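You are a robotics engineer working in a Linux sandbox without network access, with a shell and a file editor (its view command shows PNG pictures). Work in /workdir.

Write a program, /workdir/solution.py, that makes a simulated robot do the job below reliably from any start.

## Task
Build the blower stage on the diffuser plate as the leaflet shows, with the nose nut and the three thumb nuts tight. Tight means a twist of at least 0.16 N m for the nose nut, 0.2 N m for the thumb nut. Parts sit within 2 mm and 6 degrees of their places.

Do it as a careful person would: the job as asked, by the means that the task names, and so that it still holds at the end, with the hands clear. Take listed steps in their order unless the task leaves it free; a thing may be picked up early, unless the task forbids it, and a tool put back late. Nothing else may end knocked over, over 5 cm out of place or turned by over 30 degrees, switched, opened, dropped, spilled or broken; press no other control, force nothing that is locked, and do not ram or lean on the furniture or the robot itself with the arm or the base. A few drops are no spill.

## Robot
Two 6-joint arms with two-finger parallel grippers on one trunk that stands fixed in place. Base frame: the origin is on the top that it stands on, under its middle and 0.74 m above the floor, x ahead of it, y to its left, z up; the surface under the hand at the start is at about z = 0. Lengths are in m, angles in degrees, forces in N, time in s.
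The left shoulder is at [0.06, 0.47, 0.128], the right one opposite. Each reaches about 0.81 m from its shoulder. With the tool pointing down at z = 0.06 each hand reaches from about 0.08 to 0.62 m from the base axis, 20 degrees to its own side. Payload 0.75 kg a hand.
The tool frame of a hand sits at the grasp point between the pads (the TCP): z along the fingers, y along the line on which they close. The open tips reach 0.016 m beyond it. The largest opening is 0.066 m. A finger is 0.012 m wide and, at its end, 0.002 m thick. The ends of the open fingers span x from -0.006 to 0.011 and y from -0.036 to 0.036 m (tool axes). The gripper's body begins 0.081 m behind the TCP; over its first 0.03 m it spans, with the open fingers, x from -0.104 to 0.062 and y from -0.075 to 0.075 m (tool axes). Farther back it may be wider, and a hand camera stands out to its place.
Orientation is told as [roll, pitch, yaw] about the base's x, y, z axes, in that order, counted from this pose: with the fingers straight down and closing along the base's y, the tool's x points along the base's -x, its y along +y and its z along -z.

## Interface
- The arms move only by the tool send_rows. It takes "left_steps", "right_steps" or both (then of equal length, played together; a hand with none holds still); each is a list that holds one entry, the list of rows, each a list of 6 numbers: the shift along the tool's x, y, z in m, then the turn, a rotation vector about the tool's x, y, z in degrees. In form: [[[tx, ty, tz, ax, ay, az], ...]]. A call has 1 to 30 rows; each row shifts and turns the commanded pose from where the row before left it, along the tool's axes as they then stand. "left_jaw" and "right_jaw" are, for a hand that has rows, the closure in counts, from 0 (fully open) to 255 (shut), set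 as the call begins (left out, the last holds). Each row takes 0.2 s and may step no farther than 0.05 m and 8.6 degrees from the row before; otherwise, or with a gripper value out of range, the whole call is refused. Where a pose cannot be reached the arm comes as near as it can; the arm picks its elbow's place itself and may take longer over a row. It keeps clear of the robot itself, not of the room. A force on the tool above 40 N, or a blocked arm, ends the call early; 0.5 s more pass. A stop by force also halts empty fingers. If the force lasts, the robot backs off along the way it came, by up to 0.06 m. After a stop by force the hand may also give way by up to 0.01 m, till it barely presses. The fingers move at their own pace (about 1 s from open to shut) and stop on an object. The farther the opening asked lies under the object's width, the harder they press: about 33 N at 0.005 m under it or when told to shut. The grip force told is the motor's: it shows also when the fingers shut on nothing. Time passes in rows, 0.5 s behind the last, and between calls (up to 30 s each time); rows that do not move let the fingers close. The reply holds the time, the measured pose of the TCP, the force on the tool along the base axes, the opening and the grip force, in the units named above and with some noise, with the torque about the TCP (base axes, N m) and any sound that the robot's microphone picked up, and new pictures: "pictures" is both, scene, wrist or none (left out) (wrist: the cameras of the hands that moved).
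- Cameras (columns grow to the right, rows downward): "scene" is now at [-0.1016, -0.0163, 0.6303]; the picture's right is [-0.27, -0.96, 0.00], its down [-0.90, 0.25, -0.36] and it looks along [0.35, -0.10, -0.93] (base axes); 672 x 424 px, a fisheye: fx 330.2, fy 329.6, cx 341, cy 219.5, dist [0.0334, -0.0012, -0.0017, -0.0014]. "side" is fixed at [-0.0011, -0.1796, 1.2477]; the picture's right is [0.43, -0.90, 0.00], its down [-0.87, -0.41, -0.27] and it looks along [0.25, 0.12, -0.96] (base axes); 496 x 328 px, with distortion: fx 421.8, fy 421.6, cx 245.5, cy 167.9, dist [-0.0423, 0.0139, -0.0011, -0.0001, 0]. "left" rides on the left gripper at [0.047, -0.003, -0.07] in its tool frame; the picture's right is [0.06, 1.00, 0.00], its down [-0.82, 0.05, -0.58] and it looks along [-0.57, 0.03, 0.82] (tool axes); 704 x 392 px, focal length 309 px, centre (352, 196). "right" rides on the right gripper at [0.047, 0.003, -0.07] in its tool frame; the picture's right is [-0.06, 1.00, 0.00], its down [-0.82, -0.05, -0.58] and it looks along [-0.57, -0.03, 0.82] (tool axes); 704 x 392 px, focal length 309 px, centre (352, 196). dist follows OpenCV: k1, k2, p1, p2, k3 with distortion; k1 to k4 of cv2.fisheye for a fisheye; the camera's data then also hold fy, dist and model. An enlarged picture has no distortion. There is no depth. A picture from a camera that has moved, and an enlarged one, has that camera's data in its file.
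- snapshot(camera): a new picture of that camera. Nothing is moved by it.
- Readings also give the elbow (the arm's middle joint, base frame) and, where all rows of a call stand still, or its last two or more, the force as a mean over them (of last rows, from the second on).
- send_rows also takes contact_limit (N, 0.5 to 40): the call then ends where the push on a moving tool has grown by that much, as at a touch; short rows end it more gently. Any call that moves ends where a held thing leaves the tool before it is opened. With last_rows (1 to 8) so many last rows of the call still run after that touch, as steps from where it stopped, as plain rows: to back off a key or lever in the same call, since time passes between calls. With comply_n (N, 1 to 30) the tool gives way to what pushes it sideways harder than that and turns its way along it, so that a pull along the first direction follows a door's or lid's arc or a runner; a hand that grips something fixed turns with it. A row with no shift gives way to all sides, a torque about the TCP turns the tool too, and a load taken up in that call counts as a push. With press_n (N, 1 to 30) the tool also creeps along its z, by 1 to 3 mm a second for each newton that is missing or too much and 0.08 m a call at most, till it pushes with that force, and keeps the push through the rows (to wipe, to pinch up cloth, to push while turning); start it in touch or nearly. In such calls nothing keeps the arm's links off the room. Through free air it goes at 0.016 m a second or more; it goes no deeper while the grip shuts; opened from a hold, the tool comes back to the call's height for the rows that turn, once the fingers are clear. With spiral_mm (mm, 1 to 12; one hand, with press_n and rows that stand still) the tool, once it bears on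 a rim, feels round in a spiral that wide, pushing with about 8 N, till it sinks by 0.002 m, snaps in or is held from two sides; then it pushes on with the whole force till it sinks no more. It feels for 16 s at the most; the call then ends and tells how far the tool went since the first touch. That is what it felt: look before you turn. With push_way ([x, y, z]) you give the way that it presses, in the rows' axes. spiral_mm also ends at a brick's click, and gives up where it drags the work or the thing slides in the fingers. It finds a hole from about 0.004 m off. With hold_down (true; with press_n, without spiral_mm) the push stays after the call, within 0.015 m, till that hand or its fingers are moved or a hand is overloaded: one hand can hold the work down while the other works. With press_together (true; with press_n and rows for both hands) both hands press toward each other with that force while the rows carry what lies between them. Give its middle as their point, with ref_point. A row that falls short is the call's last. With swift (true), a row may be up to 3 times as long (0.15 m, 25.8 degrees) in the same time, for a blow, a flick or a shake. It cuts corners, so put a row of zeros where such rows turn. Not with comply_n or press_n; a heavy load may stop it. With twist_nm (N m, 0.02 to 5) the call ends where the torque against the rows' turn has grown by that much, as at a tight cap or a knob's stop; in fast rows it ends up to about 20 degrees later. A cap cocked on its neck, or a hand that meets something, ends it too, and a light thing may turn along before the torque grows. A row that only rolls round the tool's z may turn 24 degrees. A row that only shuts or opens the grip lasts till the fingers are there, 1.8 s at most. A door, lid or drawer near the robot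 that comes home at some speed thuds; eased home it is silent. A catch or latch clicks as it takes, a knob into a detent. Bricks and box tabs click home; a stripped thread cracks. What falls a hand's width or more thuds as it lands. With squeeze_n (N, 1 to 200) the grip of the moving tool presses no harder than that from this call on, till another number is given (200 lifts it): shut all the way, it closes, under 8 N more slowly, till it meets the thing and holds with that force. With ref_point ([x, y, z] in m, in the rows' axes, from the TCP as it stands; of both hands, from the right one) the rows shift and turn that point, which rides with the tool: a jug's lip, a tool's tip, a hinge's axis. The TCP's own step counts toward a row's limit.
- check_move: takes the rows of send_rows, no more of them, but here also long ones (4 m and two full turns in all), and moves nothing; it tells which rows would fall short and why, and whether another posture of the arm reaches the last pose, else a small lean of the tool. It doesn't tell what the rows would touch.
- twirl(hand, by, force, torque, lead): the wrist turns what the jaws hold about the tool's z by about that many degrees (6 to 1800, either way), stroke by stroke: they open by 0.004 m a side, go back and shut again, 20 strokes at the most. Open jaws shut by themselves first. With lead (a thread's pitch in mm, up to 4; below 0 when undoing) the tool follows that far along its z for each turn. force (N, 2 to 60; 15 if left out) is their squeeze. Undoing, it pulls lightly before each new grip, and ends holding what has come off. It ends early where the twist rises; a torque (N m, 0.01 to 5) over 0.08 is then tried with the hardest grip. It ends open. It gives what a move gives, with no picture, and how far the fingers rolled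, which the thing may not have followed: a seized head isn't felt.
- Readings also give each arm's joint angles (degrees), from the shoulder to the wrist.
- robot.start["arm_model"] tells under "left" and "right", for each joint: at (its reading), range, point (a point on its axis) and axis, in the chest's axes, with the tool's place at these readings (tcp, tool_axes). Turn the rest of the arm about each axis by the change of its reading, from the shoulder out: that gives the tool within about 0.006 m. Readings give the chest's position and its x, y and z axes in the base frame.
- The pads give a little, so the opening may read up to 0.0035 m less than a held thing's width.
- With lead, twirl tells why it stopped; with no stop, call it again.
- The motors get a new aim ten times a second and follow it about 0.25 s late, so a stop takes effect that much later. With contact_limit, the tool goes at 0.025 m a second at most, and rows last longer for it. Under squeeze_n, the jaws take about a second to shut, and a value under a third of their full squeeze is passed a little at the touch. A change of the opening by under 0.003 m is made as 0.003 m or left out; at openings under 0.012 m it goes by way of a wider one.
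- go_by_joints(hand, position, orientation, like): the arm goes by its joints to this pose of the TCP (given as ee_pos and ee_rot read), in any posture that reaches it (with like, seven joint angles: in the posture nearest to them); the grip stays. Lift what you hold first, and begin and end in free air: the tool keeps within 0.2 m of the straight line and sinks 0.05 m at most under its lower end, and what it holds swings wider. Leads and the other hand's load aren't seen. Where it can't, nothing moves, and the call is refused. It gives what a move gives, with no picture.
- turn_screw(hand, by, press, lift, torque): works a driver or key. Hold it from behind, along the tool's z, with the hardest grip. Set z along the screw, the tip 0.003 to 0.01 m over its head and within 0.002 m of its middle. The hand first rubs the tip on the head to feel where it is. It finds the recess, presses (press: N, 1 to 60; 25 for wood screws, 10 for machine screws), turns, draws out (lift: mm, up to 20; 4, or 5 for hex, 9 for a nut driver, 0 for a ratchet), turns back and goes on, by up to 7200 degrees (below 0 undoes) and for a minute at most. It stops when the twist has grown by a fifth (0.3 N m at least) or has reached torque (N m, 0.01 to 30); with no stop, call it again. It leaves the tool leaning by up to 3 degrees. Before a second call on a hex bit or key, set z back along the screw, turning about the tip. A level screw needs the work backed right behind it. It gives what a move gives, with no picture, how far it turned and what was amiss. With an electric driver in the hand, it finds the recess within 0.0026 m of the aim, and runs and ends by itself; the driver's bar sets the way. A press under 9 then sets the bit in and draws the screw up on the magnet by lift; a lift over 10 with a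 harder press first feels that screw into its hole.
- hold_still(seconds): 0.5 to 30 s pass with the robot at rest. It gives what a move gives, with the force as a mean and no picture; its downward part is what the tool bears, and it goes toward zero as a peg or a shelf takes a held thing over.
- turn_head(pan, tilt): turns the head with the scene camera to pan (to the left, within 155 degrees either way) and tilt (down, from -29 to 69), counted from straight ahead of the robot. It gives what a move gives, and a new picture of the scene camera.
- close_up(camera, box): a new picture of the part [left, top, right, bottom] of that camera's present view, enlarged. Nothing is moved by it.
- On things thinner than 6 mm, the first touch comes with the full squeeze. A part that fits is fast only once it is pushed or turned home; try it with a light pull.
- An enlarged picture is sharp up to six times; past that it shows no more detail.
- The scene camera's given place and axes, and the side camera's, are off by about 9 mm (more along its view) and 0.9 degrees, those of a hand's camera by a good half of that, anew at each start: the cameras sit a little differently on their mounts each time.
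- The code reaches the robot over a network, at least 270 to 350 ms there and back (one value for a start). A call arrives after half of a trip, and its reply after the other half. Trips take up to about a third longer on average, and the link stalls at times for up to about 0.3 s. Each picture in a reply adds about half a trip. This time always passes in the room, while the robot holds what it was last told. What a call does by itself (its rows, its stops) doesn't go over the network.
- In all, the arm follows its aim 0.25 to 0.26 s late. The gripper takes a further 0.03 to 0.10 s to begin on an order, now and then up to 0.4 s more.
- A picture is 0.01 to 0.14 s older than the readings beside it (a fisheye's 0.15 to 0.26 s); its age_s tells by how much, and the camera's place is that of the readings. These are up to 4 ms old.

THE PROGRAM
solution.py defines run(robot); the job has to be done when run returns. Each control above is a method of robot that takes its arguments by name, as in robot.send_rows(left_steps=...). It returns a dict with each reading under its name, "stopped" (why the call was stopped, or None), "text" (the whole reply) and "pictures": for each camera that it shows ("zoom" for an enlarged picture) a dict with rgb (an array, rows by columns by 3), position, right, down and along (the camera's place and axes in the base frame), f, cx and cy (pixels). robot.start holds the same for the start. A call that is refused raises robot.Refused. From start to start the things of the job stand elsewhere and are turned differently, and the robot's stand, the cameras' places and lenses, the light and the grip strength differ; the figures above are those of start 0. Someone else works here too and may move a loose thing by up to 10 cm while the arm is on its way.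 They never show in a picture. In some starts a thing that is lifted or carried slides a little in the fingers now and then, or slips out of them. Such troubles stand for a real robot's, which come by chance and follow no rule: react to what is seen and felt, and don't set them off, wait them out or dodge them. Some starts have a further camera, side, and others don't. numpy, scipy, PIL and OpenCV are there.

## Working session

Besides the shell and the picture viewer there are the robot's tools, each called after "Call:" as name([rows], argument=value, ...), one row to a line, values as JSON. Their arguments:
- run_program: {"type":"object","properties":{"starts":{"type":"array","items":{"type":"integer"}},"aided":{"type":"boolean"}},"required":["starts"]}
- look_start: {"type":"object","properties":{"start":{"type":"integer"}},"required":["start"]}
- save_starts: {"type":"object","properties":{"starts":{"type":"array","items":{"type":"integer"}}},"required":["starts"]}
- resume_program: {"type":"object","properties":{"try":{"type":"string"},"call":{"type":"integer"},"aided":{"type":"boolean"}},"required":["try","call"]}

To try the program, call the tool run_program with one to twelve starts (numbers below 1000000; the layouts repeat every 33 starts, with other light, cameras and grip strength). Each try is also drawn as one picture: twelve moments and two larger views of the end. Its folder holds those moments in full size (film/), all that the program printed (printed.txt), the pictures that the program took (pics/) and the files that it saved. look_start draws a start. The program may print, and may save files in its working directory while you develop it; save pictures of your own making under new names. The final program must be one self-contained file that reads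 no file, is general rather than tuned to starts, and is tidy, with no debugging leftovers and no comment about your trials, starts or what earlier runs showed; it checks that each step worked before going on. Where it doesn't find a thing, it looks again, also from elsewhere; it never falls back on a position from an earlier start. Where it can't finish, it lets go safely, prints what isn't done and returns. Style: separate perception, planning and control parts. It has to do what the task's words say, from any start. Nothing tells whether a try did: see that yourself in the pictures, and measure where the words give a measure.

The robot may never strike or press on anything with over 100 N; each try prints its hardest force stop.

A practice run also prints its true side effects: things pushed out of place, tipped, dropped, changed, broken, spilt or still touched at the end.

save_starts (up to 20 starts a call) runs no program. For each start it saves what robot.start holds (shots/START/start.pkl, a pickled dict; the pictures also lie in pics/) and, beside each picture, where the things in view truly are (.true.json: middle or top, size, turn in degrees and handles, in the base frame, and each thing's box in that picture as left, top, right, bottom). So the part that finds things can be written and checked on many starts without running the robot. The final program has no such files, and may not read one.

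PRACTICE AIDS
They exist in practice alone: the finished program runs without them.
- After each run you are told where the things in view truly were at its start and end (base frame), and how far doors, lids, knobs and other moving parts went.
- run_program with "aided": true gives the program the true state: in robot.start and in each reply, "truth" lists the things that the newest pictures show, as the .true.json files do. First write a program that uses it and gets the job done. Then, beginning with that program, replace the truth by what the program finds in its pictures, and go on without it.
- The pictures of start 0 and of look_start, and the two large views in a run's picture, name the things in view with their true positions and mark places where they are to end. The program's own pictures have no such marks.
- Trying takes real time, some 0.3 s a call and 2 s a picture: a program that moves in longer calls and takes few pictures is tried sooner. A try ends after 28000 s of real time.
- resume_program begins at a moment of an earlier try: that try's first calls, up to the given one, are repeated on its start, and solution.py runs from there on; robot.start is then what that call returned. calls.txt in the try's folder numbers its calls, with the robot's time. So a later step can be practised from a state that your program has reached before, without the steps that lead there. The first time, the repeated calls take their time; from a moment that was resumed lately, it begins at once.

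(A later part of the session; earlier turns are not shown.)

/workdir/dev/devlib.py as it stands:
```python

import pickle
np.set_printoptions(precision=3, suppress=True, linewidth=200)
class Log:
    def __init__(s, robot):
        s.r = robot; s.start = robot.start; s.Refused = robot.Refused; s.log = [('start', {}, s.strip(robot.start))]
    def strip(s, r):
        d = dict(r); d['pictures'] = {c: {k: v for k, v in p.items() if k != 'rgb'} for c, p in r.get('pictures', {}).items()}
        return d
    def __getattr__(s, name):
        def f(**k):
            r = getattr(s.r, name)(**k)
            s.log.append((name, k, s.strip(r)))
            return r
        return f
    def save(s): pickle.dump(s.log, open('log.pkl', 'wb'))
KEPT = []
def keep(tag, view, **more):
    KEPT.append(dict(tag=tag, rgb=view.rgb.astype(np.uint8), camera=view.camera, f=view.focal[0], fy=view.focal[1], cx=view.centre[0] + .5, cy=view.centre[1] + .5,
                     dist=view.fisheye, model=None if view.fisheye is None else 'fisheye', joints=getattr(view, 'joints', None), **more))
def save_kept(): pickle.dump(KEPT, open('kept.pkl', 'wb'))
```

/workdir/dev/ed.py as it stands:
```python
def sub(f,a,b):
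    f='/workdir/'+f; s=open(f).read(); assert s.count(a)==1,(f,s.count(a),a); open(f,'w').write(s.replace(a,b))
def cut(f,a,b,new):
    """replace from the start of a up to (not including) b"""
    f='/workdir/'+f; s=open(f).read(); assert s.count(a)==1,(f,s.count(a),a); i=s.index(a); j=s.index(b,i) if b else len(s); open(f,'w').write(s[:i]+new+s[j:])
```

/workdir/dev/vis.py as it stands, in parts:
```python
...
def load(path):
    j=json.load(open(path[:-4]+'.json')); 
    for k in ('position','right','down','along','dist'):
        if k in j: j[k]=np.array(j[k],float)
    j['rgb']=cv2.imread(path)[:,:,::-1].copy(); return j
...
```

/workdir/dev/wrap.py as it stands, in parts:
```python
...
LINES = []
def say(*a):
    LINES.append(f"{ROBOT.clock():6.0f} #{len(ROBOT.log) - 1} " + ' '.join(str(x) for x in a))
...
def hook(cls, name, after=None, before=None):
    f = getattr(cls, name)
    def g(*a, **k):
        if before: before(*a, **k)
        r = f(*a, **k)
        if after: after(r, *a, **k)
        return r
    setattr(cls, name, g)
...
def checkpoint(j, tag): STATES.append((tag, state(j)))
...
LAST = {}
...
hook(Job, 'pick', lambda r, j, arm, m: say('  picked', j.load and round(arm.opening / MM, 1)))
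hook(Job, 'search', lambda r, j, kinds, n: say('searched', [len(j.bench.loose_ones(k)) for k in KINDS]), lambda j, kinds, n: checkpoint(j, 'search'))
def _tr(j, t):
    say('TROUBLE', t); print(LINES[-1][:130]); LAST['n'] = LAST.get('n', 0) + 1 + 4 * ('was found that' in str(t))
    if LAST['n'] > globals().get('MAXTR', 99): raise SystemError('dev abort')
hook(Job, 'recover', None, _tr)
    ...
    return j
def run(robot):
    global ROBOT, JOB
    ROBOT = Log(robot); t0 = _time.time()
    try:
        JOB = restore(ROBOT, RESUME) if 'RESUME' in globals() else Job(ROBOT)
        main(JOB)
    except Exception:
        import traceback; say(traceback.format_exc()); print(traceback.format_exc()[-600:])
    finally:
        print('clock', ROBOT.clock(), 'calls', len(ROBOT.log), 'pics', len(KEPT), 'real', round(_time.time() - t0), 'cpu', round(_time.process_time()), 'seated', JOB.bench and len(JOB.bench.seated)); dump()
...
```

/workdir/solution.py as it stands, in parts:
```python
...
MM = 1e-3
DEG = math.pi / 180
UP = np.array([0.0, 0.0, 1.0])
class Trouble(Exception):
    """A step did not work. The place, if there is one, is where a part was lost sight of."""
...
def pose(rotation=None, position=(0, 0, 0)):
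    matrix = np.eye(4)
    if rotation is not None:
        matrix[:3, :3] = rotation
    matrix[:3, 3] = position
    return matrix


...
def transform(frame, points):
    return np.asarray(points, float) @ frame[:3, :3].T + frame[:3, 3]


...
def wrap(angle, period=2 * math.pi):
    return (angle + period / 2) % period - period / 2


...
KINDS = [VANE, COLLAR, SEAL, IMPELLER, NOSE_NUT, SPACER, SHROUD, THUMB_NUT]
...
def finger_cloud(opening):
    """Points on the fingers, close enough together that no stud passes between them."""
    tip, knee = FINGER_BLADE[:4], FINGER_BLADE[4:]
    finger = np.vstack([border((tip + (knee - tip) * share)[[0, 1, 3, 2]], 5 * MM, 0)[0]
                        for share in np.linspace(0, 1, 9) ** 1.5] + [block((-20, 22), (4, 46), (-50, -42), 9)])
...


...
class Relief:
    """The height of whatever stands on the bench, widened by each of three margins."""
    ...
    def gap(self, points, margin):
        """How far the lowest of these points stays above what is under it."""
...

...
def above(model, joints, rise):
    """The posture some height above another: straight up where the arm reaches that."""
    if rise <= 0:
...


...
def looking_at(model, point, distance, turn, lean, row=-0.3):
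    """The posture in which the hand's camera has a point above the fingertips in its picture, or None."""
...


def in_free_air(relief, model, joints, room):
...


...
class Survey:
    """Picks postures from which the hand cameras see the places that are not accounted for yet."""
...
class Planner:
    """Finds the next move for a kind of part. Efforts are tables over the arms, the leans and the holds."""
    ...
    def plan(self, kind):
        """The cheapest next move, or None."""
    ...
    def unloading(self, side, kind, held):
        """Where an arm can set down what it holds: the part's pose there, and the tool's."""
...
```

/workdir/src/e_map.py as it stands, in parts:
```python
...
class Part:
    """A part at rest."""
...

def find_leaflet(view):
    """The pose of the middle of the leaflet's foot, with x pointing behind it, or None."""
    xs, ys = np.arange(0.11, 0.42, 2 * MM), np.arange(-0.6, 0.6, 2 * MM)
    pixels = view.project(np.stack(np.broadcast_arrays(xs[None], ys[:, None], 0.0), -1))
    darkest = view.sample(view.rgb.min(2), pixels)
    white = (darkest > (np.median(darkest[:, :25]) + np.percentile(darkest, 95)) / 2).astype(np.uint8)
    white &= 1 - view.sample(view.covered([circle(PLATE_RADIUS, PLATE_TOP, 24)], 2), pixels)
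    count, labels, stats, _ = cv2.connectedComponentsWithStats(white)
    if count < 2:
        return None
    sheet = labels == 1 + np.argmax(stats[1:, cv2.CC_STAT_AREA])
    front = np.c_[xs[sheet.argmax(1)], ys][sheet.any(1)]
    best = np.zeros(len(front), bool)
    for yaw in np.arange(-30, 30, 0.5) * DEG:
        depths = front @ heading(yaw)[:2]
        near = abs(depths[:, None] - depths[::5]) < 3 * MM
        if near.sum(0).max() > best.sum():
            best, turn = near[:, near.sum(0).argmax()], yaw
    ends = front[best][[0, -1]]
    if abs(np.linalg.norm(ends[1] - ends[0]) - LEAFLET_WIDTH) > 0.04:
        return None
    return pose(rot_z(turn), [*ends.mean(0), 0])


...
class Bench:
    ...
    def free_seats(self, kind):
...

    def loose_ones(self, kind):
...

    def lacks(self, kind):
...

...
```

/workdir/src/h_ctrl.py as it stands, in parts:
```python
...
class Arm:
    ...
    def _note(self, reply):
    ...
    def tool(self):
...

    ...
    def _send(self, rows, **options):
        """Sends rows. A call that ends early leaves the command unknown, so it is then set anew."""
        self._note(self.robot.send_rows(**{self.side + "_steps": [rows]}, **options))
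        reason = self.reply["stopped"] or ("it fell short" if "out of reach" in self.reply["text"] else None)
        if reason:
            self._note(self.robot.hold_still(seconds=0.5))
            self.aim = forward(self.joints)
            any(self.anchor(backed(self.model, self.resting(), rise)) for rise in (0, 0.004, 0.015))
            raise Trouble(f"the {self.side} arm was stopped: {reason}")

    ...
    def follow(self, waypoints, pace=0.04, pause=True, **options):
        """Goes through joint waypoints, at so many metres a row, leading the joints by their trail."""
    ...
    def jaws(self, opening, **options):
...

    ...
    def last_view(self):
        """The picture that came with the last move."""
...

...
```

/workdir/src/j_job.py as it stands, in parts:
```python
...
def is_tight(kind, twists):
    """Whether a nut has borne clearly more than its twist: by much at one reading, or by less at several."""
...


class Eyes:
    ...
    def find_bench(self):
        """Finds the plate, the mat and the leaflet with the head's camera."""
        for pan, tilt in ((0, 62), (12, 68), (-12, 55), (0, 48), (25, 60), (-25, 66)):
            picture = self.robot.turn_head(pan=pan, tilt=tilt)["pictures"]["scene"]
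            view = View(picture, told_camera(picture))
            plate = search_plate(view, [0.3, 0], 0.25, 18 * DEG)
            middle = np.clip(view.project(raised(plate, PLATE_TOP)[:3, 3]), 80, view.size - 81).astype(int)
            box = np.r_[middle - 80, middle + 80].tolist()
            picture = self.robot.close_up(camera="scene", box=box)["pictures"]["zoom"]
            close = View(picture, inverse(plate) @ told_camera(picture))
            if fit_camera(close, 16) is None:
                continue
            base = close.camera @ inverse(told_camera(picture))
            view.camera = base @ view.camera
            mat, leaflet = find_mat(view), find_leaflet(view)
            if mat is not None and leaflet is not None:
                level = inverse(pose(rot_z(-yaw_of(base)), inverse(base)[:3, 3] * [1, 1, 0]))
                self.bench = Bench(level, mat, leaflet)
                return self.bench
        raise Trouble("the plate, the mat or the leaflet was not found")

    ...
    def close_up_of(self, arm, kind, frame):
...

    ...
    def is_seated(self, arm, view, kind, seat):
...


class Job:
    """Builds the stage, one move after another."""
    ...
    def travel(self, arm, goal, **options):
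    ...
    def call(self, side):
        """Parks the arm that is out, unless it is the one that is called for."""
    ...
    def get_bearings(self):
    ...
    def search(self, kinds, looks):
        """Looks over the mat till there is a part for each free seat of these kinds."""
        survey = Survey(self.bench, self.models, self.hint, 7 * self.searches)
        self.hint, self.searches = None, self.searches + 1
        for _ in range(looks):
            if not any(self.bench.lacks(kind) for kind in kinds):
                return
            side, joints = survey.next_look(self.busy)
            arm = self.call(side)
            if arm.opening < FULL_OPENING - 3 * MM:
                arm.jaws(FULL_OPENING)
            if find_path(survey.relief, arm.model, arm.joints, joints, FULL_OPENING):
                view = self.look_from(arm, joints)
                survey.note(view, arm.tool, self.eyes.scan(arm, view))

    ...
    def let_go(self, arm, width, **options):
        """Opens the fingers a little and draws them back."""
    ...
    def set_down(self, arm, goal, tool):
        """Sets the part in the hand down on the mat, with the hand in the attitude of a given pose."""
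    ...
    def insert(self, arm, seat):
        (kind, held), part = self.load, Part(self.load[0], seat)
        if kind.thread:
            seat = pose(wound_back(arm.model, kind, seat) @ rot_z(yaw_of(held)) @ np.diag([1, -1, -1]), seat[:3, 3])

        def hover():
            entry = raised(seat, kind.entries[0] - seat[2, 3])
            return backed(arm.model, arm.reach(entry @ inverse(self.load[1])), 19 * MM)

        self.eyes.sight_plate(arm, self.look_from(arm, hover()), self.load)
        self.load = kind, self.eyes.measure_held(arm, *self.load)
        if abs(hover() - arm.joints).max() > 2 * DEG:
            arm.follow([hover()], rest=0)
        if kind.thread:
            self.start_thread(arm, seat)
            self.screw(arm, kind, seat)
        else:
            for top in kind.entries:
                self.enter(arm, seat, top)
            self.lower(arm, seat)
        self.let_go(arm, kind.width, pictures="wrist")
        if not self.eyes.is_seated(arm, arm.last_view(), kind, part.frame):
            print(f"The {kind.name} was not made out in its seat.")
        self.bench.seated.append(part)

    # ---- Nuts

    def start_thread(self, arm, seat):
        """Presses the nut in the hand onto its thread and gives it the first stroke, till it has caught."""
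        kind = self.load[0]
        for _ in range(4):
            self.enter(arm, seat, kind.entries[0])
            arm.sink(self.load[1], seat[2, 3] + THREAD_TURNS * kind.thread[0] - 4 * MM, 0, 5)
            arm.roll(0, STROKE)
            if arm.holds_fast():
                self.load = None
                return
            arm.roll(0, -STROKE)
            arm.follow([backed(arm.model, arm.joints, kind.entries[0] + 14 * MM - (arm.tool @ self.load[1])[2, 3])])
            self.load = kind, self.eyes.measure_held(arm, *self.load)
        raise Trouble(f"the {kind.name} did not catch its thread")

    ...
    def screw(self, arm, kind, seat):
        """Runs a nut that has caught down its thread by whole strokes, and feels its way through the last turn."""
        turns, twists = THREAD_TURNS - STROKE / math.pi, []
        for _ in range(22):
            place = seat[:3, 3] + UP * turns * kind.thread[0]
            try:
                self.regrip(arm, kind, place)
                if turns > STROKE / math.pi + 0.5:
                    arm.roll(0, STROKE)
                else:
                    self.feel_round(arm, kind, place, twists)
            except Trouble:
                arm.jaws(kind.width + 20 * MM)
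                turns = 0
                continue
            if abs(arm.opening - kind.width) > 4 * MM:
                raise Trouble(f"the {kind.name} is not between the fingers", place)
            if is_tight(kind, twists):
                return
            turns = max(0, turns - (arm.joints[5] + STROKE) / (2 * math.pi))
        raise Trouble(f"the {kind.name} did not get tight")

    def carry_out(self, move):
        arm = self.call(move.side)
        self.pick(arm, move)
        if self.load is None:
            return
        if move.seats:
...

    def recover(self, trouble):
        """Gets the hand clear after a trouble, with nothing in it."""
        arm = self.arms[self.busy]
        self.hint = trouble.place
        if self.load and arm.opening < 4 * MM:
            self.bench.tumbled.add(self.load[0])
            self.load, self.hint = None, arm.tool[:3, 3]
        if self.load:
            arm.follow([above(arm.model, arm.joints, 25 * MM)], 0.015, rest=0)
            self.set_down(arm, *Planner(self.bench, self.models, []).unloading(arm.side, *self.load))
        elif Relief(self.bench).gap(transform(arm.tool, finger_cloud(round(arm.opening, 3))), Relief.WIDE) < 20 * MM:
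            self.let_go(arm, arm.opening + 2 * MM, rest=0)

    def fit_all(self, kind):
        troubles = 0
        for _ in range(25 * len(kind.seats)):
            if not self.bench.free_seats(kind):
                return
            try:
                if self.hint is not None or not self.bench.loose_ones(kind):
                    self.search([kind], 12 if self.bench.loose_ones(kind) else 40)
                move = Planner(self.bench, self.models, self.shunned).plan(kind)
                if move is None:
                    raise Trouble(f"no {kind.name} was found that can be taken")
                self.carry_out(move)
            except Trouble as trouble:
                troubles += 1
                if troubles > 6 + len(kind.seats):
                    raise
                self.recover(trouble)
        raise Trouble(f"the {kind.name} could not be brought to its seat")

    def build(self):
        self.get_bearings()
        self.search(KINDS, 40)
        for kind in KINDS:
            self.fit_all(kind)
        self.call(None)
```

```bash
cd /workdir && cat > /tmp/ed1.py <<'EOF'
exec(open('/workdir/dev/ed.py').read())
J='src/j_job.py'
sub(J,'''        self.let_go(arm, kind.width, pictures="wrist")
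        if not self.eyes.is_seated(arm, arm.last_view(), kind, part.frame):
            print(f"The {kind.name} was not made out in its seat.")
        self.bench.seated.append(part)
''','''        self.bench.seated.append(part)
        self.let_go(arm, kind.width, pictures="wrist")
        if not self.eyes.is_seated(arm, arm.last_view(), kind, part.frame) and not self.inspect(arm, part):
            self.bench.seated.remove(part)
            self.bench.tumbled.add(kind)
            raise Trouble(f"the {kind.name} is not in its seat", part.middle)

    def inspect(self, arm, part):
        """Looks from other sides whether a part is in its place."""
        relief = Relief(self.bench)
        for turn, lean in ((0, 0), (70, 0), (-70, 0), (0, -25), (130, 0)):
            joints = looking_at(arm.model, part.middle, 0.19, turn * DEG, lean * DEG, -0.2)
            if joints is not None and in_free_air(relief, arm.model, joints, 0.025):
                self.travel(arm, joints)
                if self.eyes.is_seated(arm, self.eyes.close_up_of(arm, part.kind, part.frame), part.kind, part.frame):
                    return True
        return False
''')
sub(J,'''            if abs(arm.opening - kind.width) > 4 * MM:
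                raise Trouble(f"the {kind.name} is not between the fingers", place)
            if is_tight(kind, twists):
                return
''','''            if abs(arm.opening - kind.width) > 4 * MM:
                self.let_go(arm, kind.width + 4 * MM, rest=0)
                over_it = arm.joints
                if not self.inspect(arm, Part(kind, pose(None, place))):
                    self.bench.tumbled.add(kind)
                    raise Trouble(f"the {kind.name} has come off its thread", place)
                self.travel(arm, over_it, rest=0)
                turns, twists = 0, []
                continue
            if is_tight(kind, twists):
                return
''')
cut(J,'    def recover(self, trouble):',None,'''    def recover(self, trouble):
        """Gets the hand clear after a trouble, with nothing in it."""
        arm = self.arms[self.busy]
        self.hint = self.hint if trouble.place is None else trouble.place
        if self.load:
            arm.jaws(0)
        if self.load and arm.opening < 2.5 * MM:
            self.bench.tumbled.add(self.load[0])
            self.load, self.hint = None, arm.tool[:3, 3]
        if self.load:
            arm.follow([above(arm.model, arm.joints, 25 * MM)], 0.015, rest=0)
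            self.set_down(arm, *Planner(self.bench, self.models, []).unloading(arm.side, *self.load))
        elif Relief(self.bench).gap(transform(arm.tool, finger_cloud(round(arm.opening, 3))), Relief.WIDE) < 20 * MM:
            self.let_go(arm, arm.opening + 2 * MM, rest=0)

    def next_move(self, kind):
        """Plans a move, after a look round if a part has gone astray. The search is widened before it is given up."""
        if self.hint is not None:
            self.search([kind], 12)
        for looks in (0, 40, 40):
            self.search([kind], looks)
            if move := Planner(self.bench, self.models, self.shunned).plan(kind):
                return move
            self.bench.tumbled.add(kind)
            self.bench.loose = [part for part in self.bench.loose if part.kind is not kind]
        return None

    def fit_all(self, kind):
        """Fills the seats of a kind, and gets over the troubles on the way."""
        trouble, patience = None, 8 + 2 * len(kind.seats)
        for _ in range(10 + 12 * len(kind.seats)):
            try:
                if trouble:
                    self.recover(trouble)
                    trouble = None
                if not self.bench.free_seats(kind):
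                    return
                if not (move := self.next_move(kind)):
                    break
                self.carry_out(move)
            except Trouble as error:
                trouble, patience = error, patience - 1
                if patience < 0:
                    raise
        raise Trouble(f"no {kind.name} was found that can be brought to its seat")

    def build(self):
        self.get_bearings()
        self.search(KINDS, 40)
        for kind in KINDS:
            self.fit_all(kind)

    def clear_away(self):
        """Sets down whatever is held, and parks the arm that is out."""
        trouble = Trouble("the work is over")
        for _ in range(4):
            try:
                if self.busy:
                    self.recover(trouble)
                self.call(None)
                return
            except Trouble as error:
                trouble = error
        print(f"The {self.busy} arm was not parked: {trouble}.")

    def left_to_do(self):
        counts = [(len(self.bench.free_seats(kind) if self.bench else kind.seats), kind.name) for kind in KINDS]
        return [f"{count} x {name}" for count, name in counts if count]


def run(robot):
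    job = Job(robot)
    try:
        job.build()
    except Trouble as trouble:
        print(f"The work was stopped: {trouble}.")
    job.clear_away()
    missing = job.left_to_do()
    print(f"Not fitted: {', '.join(missing)}." if missing else "The stage is built and its nuts are tight.")
''')
sub(J,'''        survey = Survey(self.bench, self.models, self.hint, 7 * self.searches)
        self.hint, self.searches = None, self.searches + 1
        for _ in range(looks):
            if not any(self.bench.lacks(kind) for kind in kinds):
                return
''','''        survey, hint, self.hint = None, self.hint, None
        for _ in range(looks):
            if not any(self.bench.lacks(kind) for kind in kinds):
                return
            if survey is None:
                survey = Survey(self.bench, self.models, hint, 7 * self.searches)
                self.searches += 1
''')
sub(J,'''        for pan, tilt in ((0, 62), (12, 68), (-12, 55), (0, 48), (25, 60), (-25, 66)):
''','''        for attempt, (pan, tilt) in enumerate([(0, 62), (12, 68), (-12, 55), (0, 48), (25, 60), (-25, 66)] * 2):
''')
sub(J,'find_leaflet(view)','find_leaflet(view, 0.04 if attempt < 6 else 0.15)')
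sub('src/e_map.py','''def find_leaflet(view):
    """The pose of the middle of the leaflet's foot, with x pointing behind it, or None."""''','''def find_leaflet(view, tolerance):
    """The pose of the middle of the leaflet's foot, with x pointing behind it. None if its width is not right."""''')
sub('src/e_map.py','LEAFLET_WIDTH) > 0.04:','LEAFLET_WIDTH) > tolerance:')
sub('src/h_ctrl.py','''        self._note(self.robot.send_rows(**{self.side + "_steps": [rows]}, **options))
        reason = self.reply["stopped"] or ("it fell short" if "out of reach" in self.reply["text"] else None)
''','''        try:
            self._note(self.robot.send_rows(**{self.side + "_steps": [rows]}, **options))
            reason = self.reply["stopped"] or ("it fell short" if "out of reach" in self.reply["text"] else None)
        except self.robot.Refused as refusal:
            reason = str(refusal)
''')
sub('dev/wrap.py',"hook(Job, 'search', lambda r, j, kinds, n: say('searched', [len(j.bench.loose_ones(k)) for k in KINDS]), lambda j, kinds, n: checkpoint(j, 'search'))",
"hook(Job, 'search', lambda r, j, kinds, n: n and say('searched', n, [len(j.bench.loose_ones(k)) for k in KINDS]), lambda j, kinds, n: n and checkpoint(j, 'search'))")
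sub('dev/wrap.py',"""    say('TROUBLE', t); print(LINES[-1][:130]); LAST['n'] = LAST.get('n', 0) + 1 + 4 * ('was found that' in str(t))
""","""    if 'work is over' in str(t): return
    say('TROUBLE', t); print(LINES[-1][:130]); LAST['n'] = LAST.get('n', 0) + 1
""")
sub('dev/wrap.py',"def run(robot):\n    global ROBOT, JOB","final_run = run\ndef run(robot):\n    global ROBOT, JOB")
EOF
python3 /tmp/ed1.py && cat > dev/m_w.py <<'EOF'
MAXTR = 12
def main(j):
    try: j.build()
    except Trouble as t: say('GIVEN UP', t); print(LINES[-1][:150])
    j.clear_away(); print(j.left_to_do())
EOF
./build.sh dev/devlib.py dev/wrap.py dev/m_w.py && python3 -m pyflakes solution.py 2>/dev/null | head; echo ok
```

```text
ok
```

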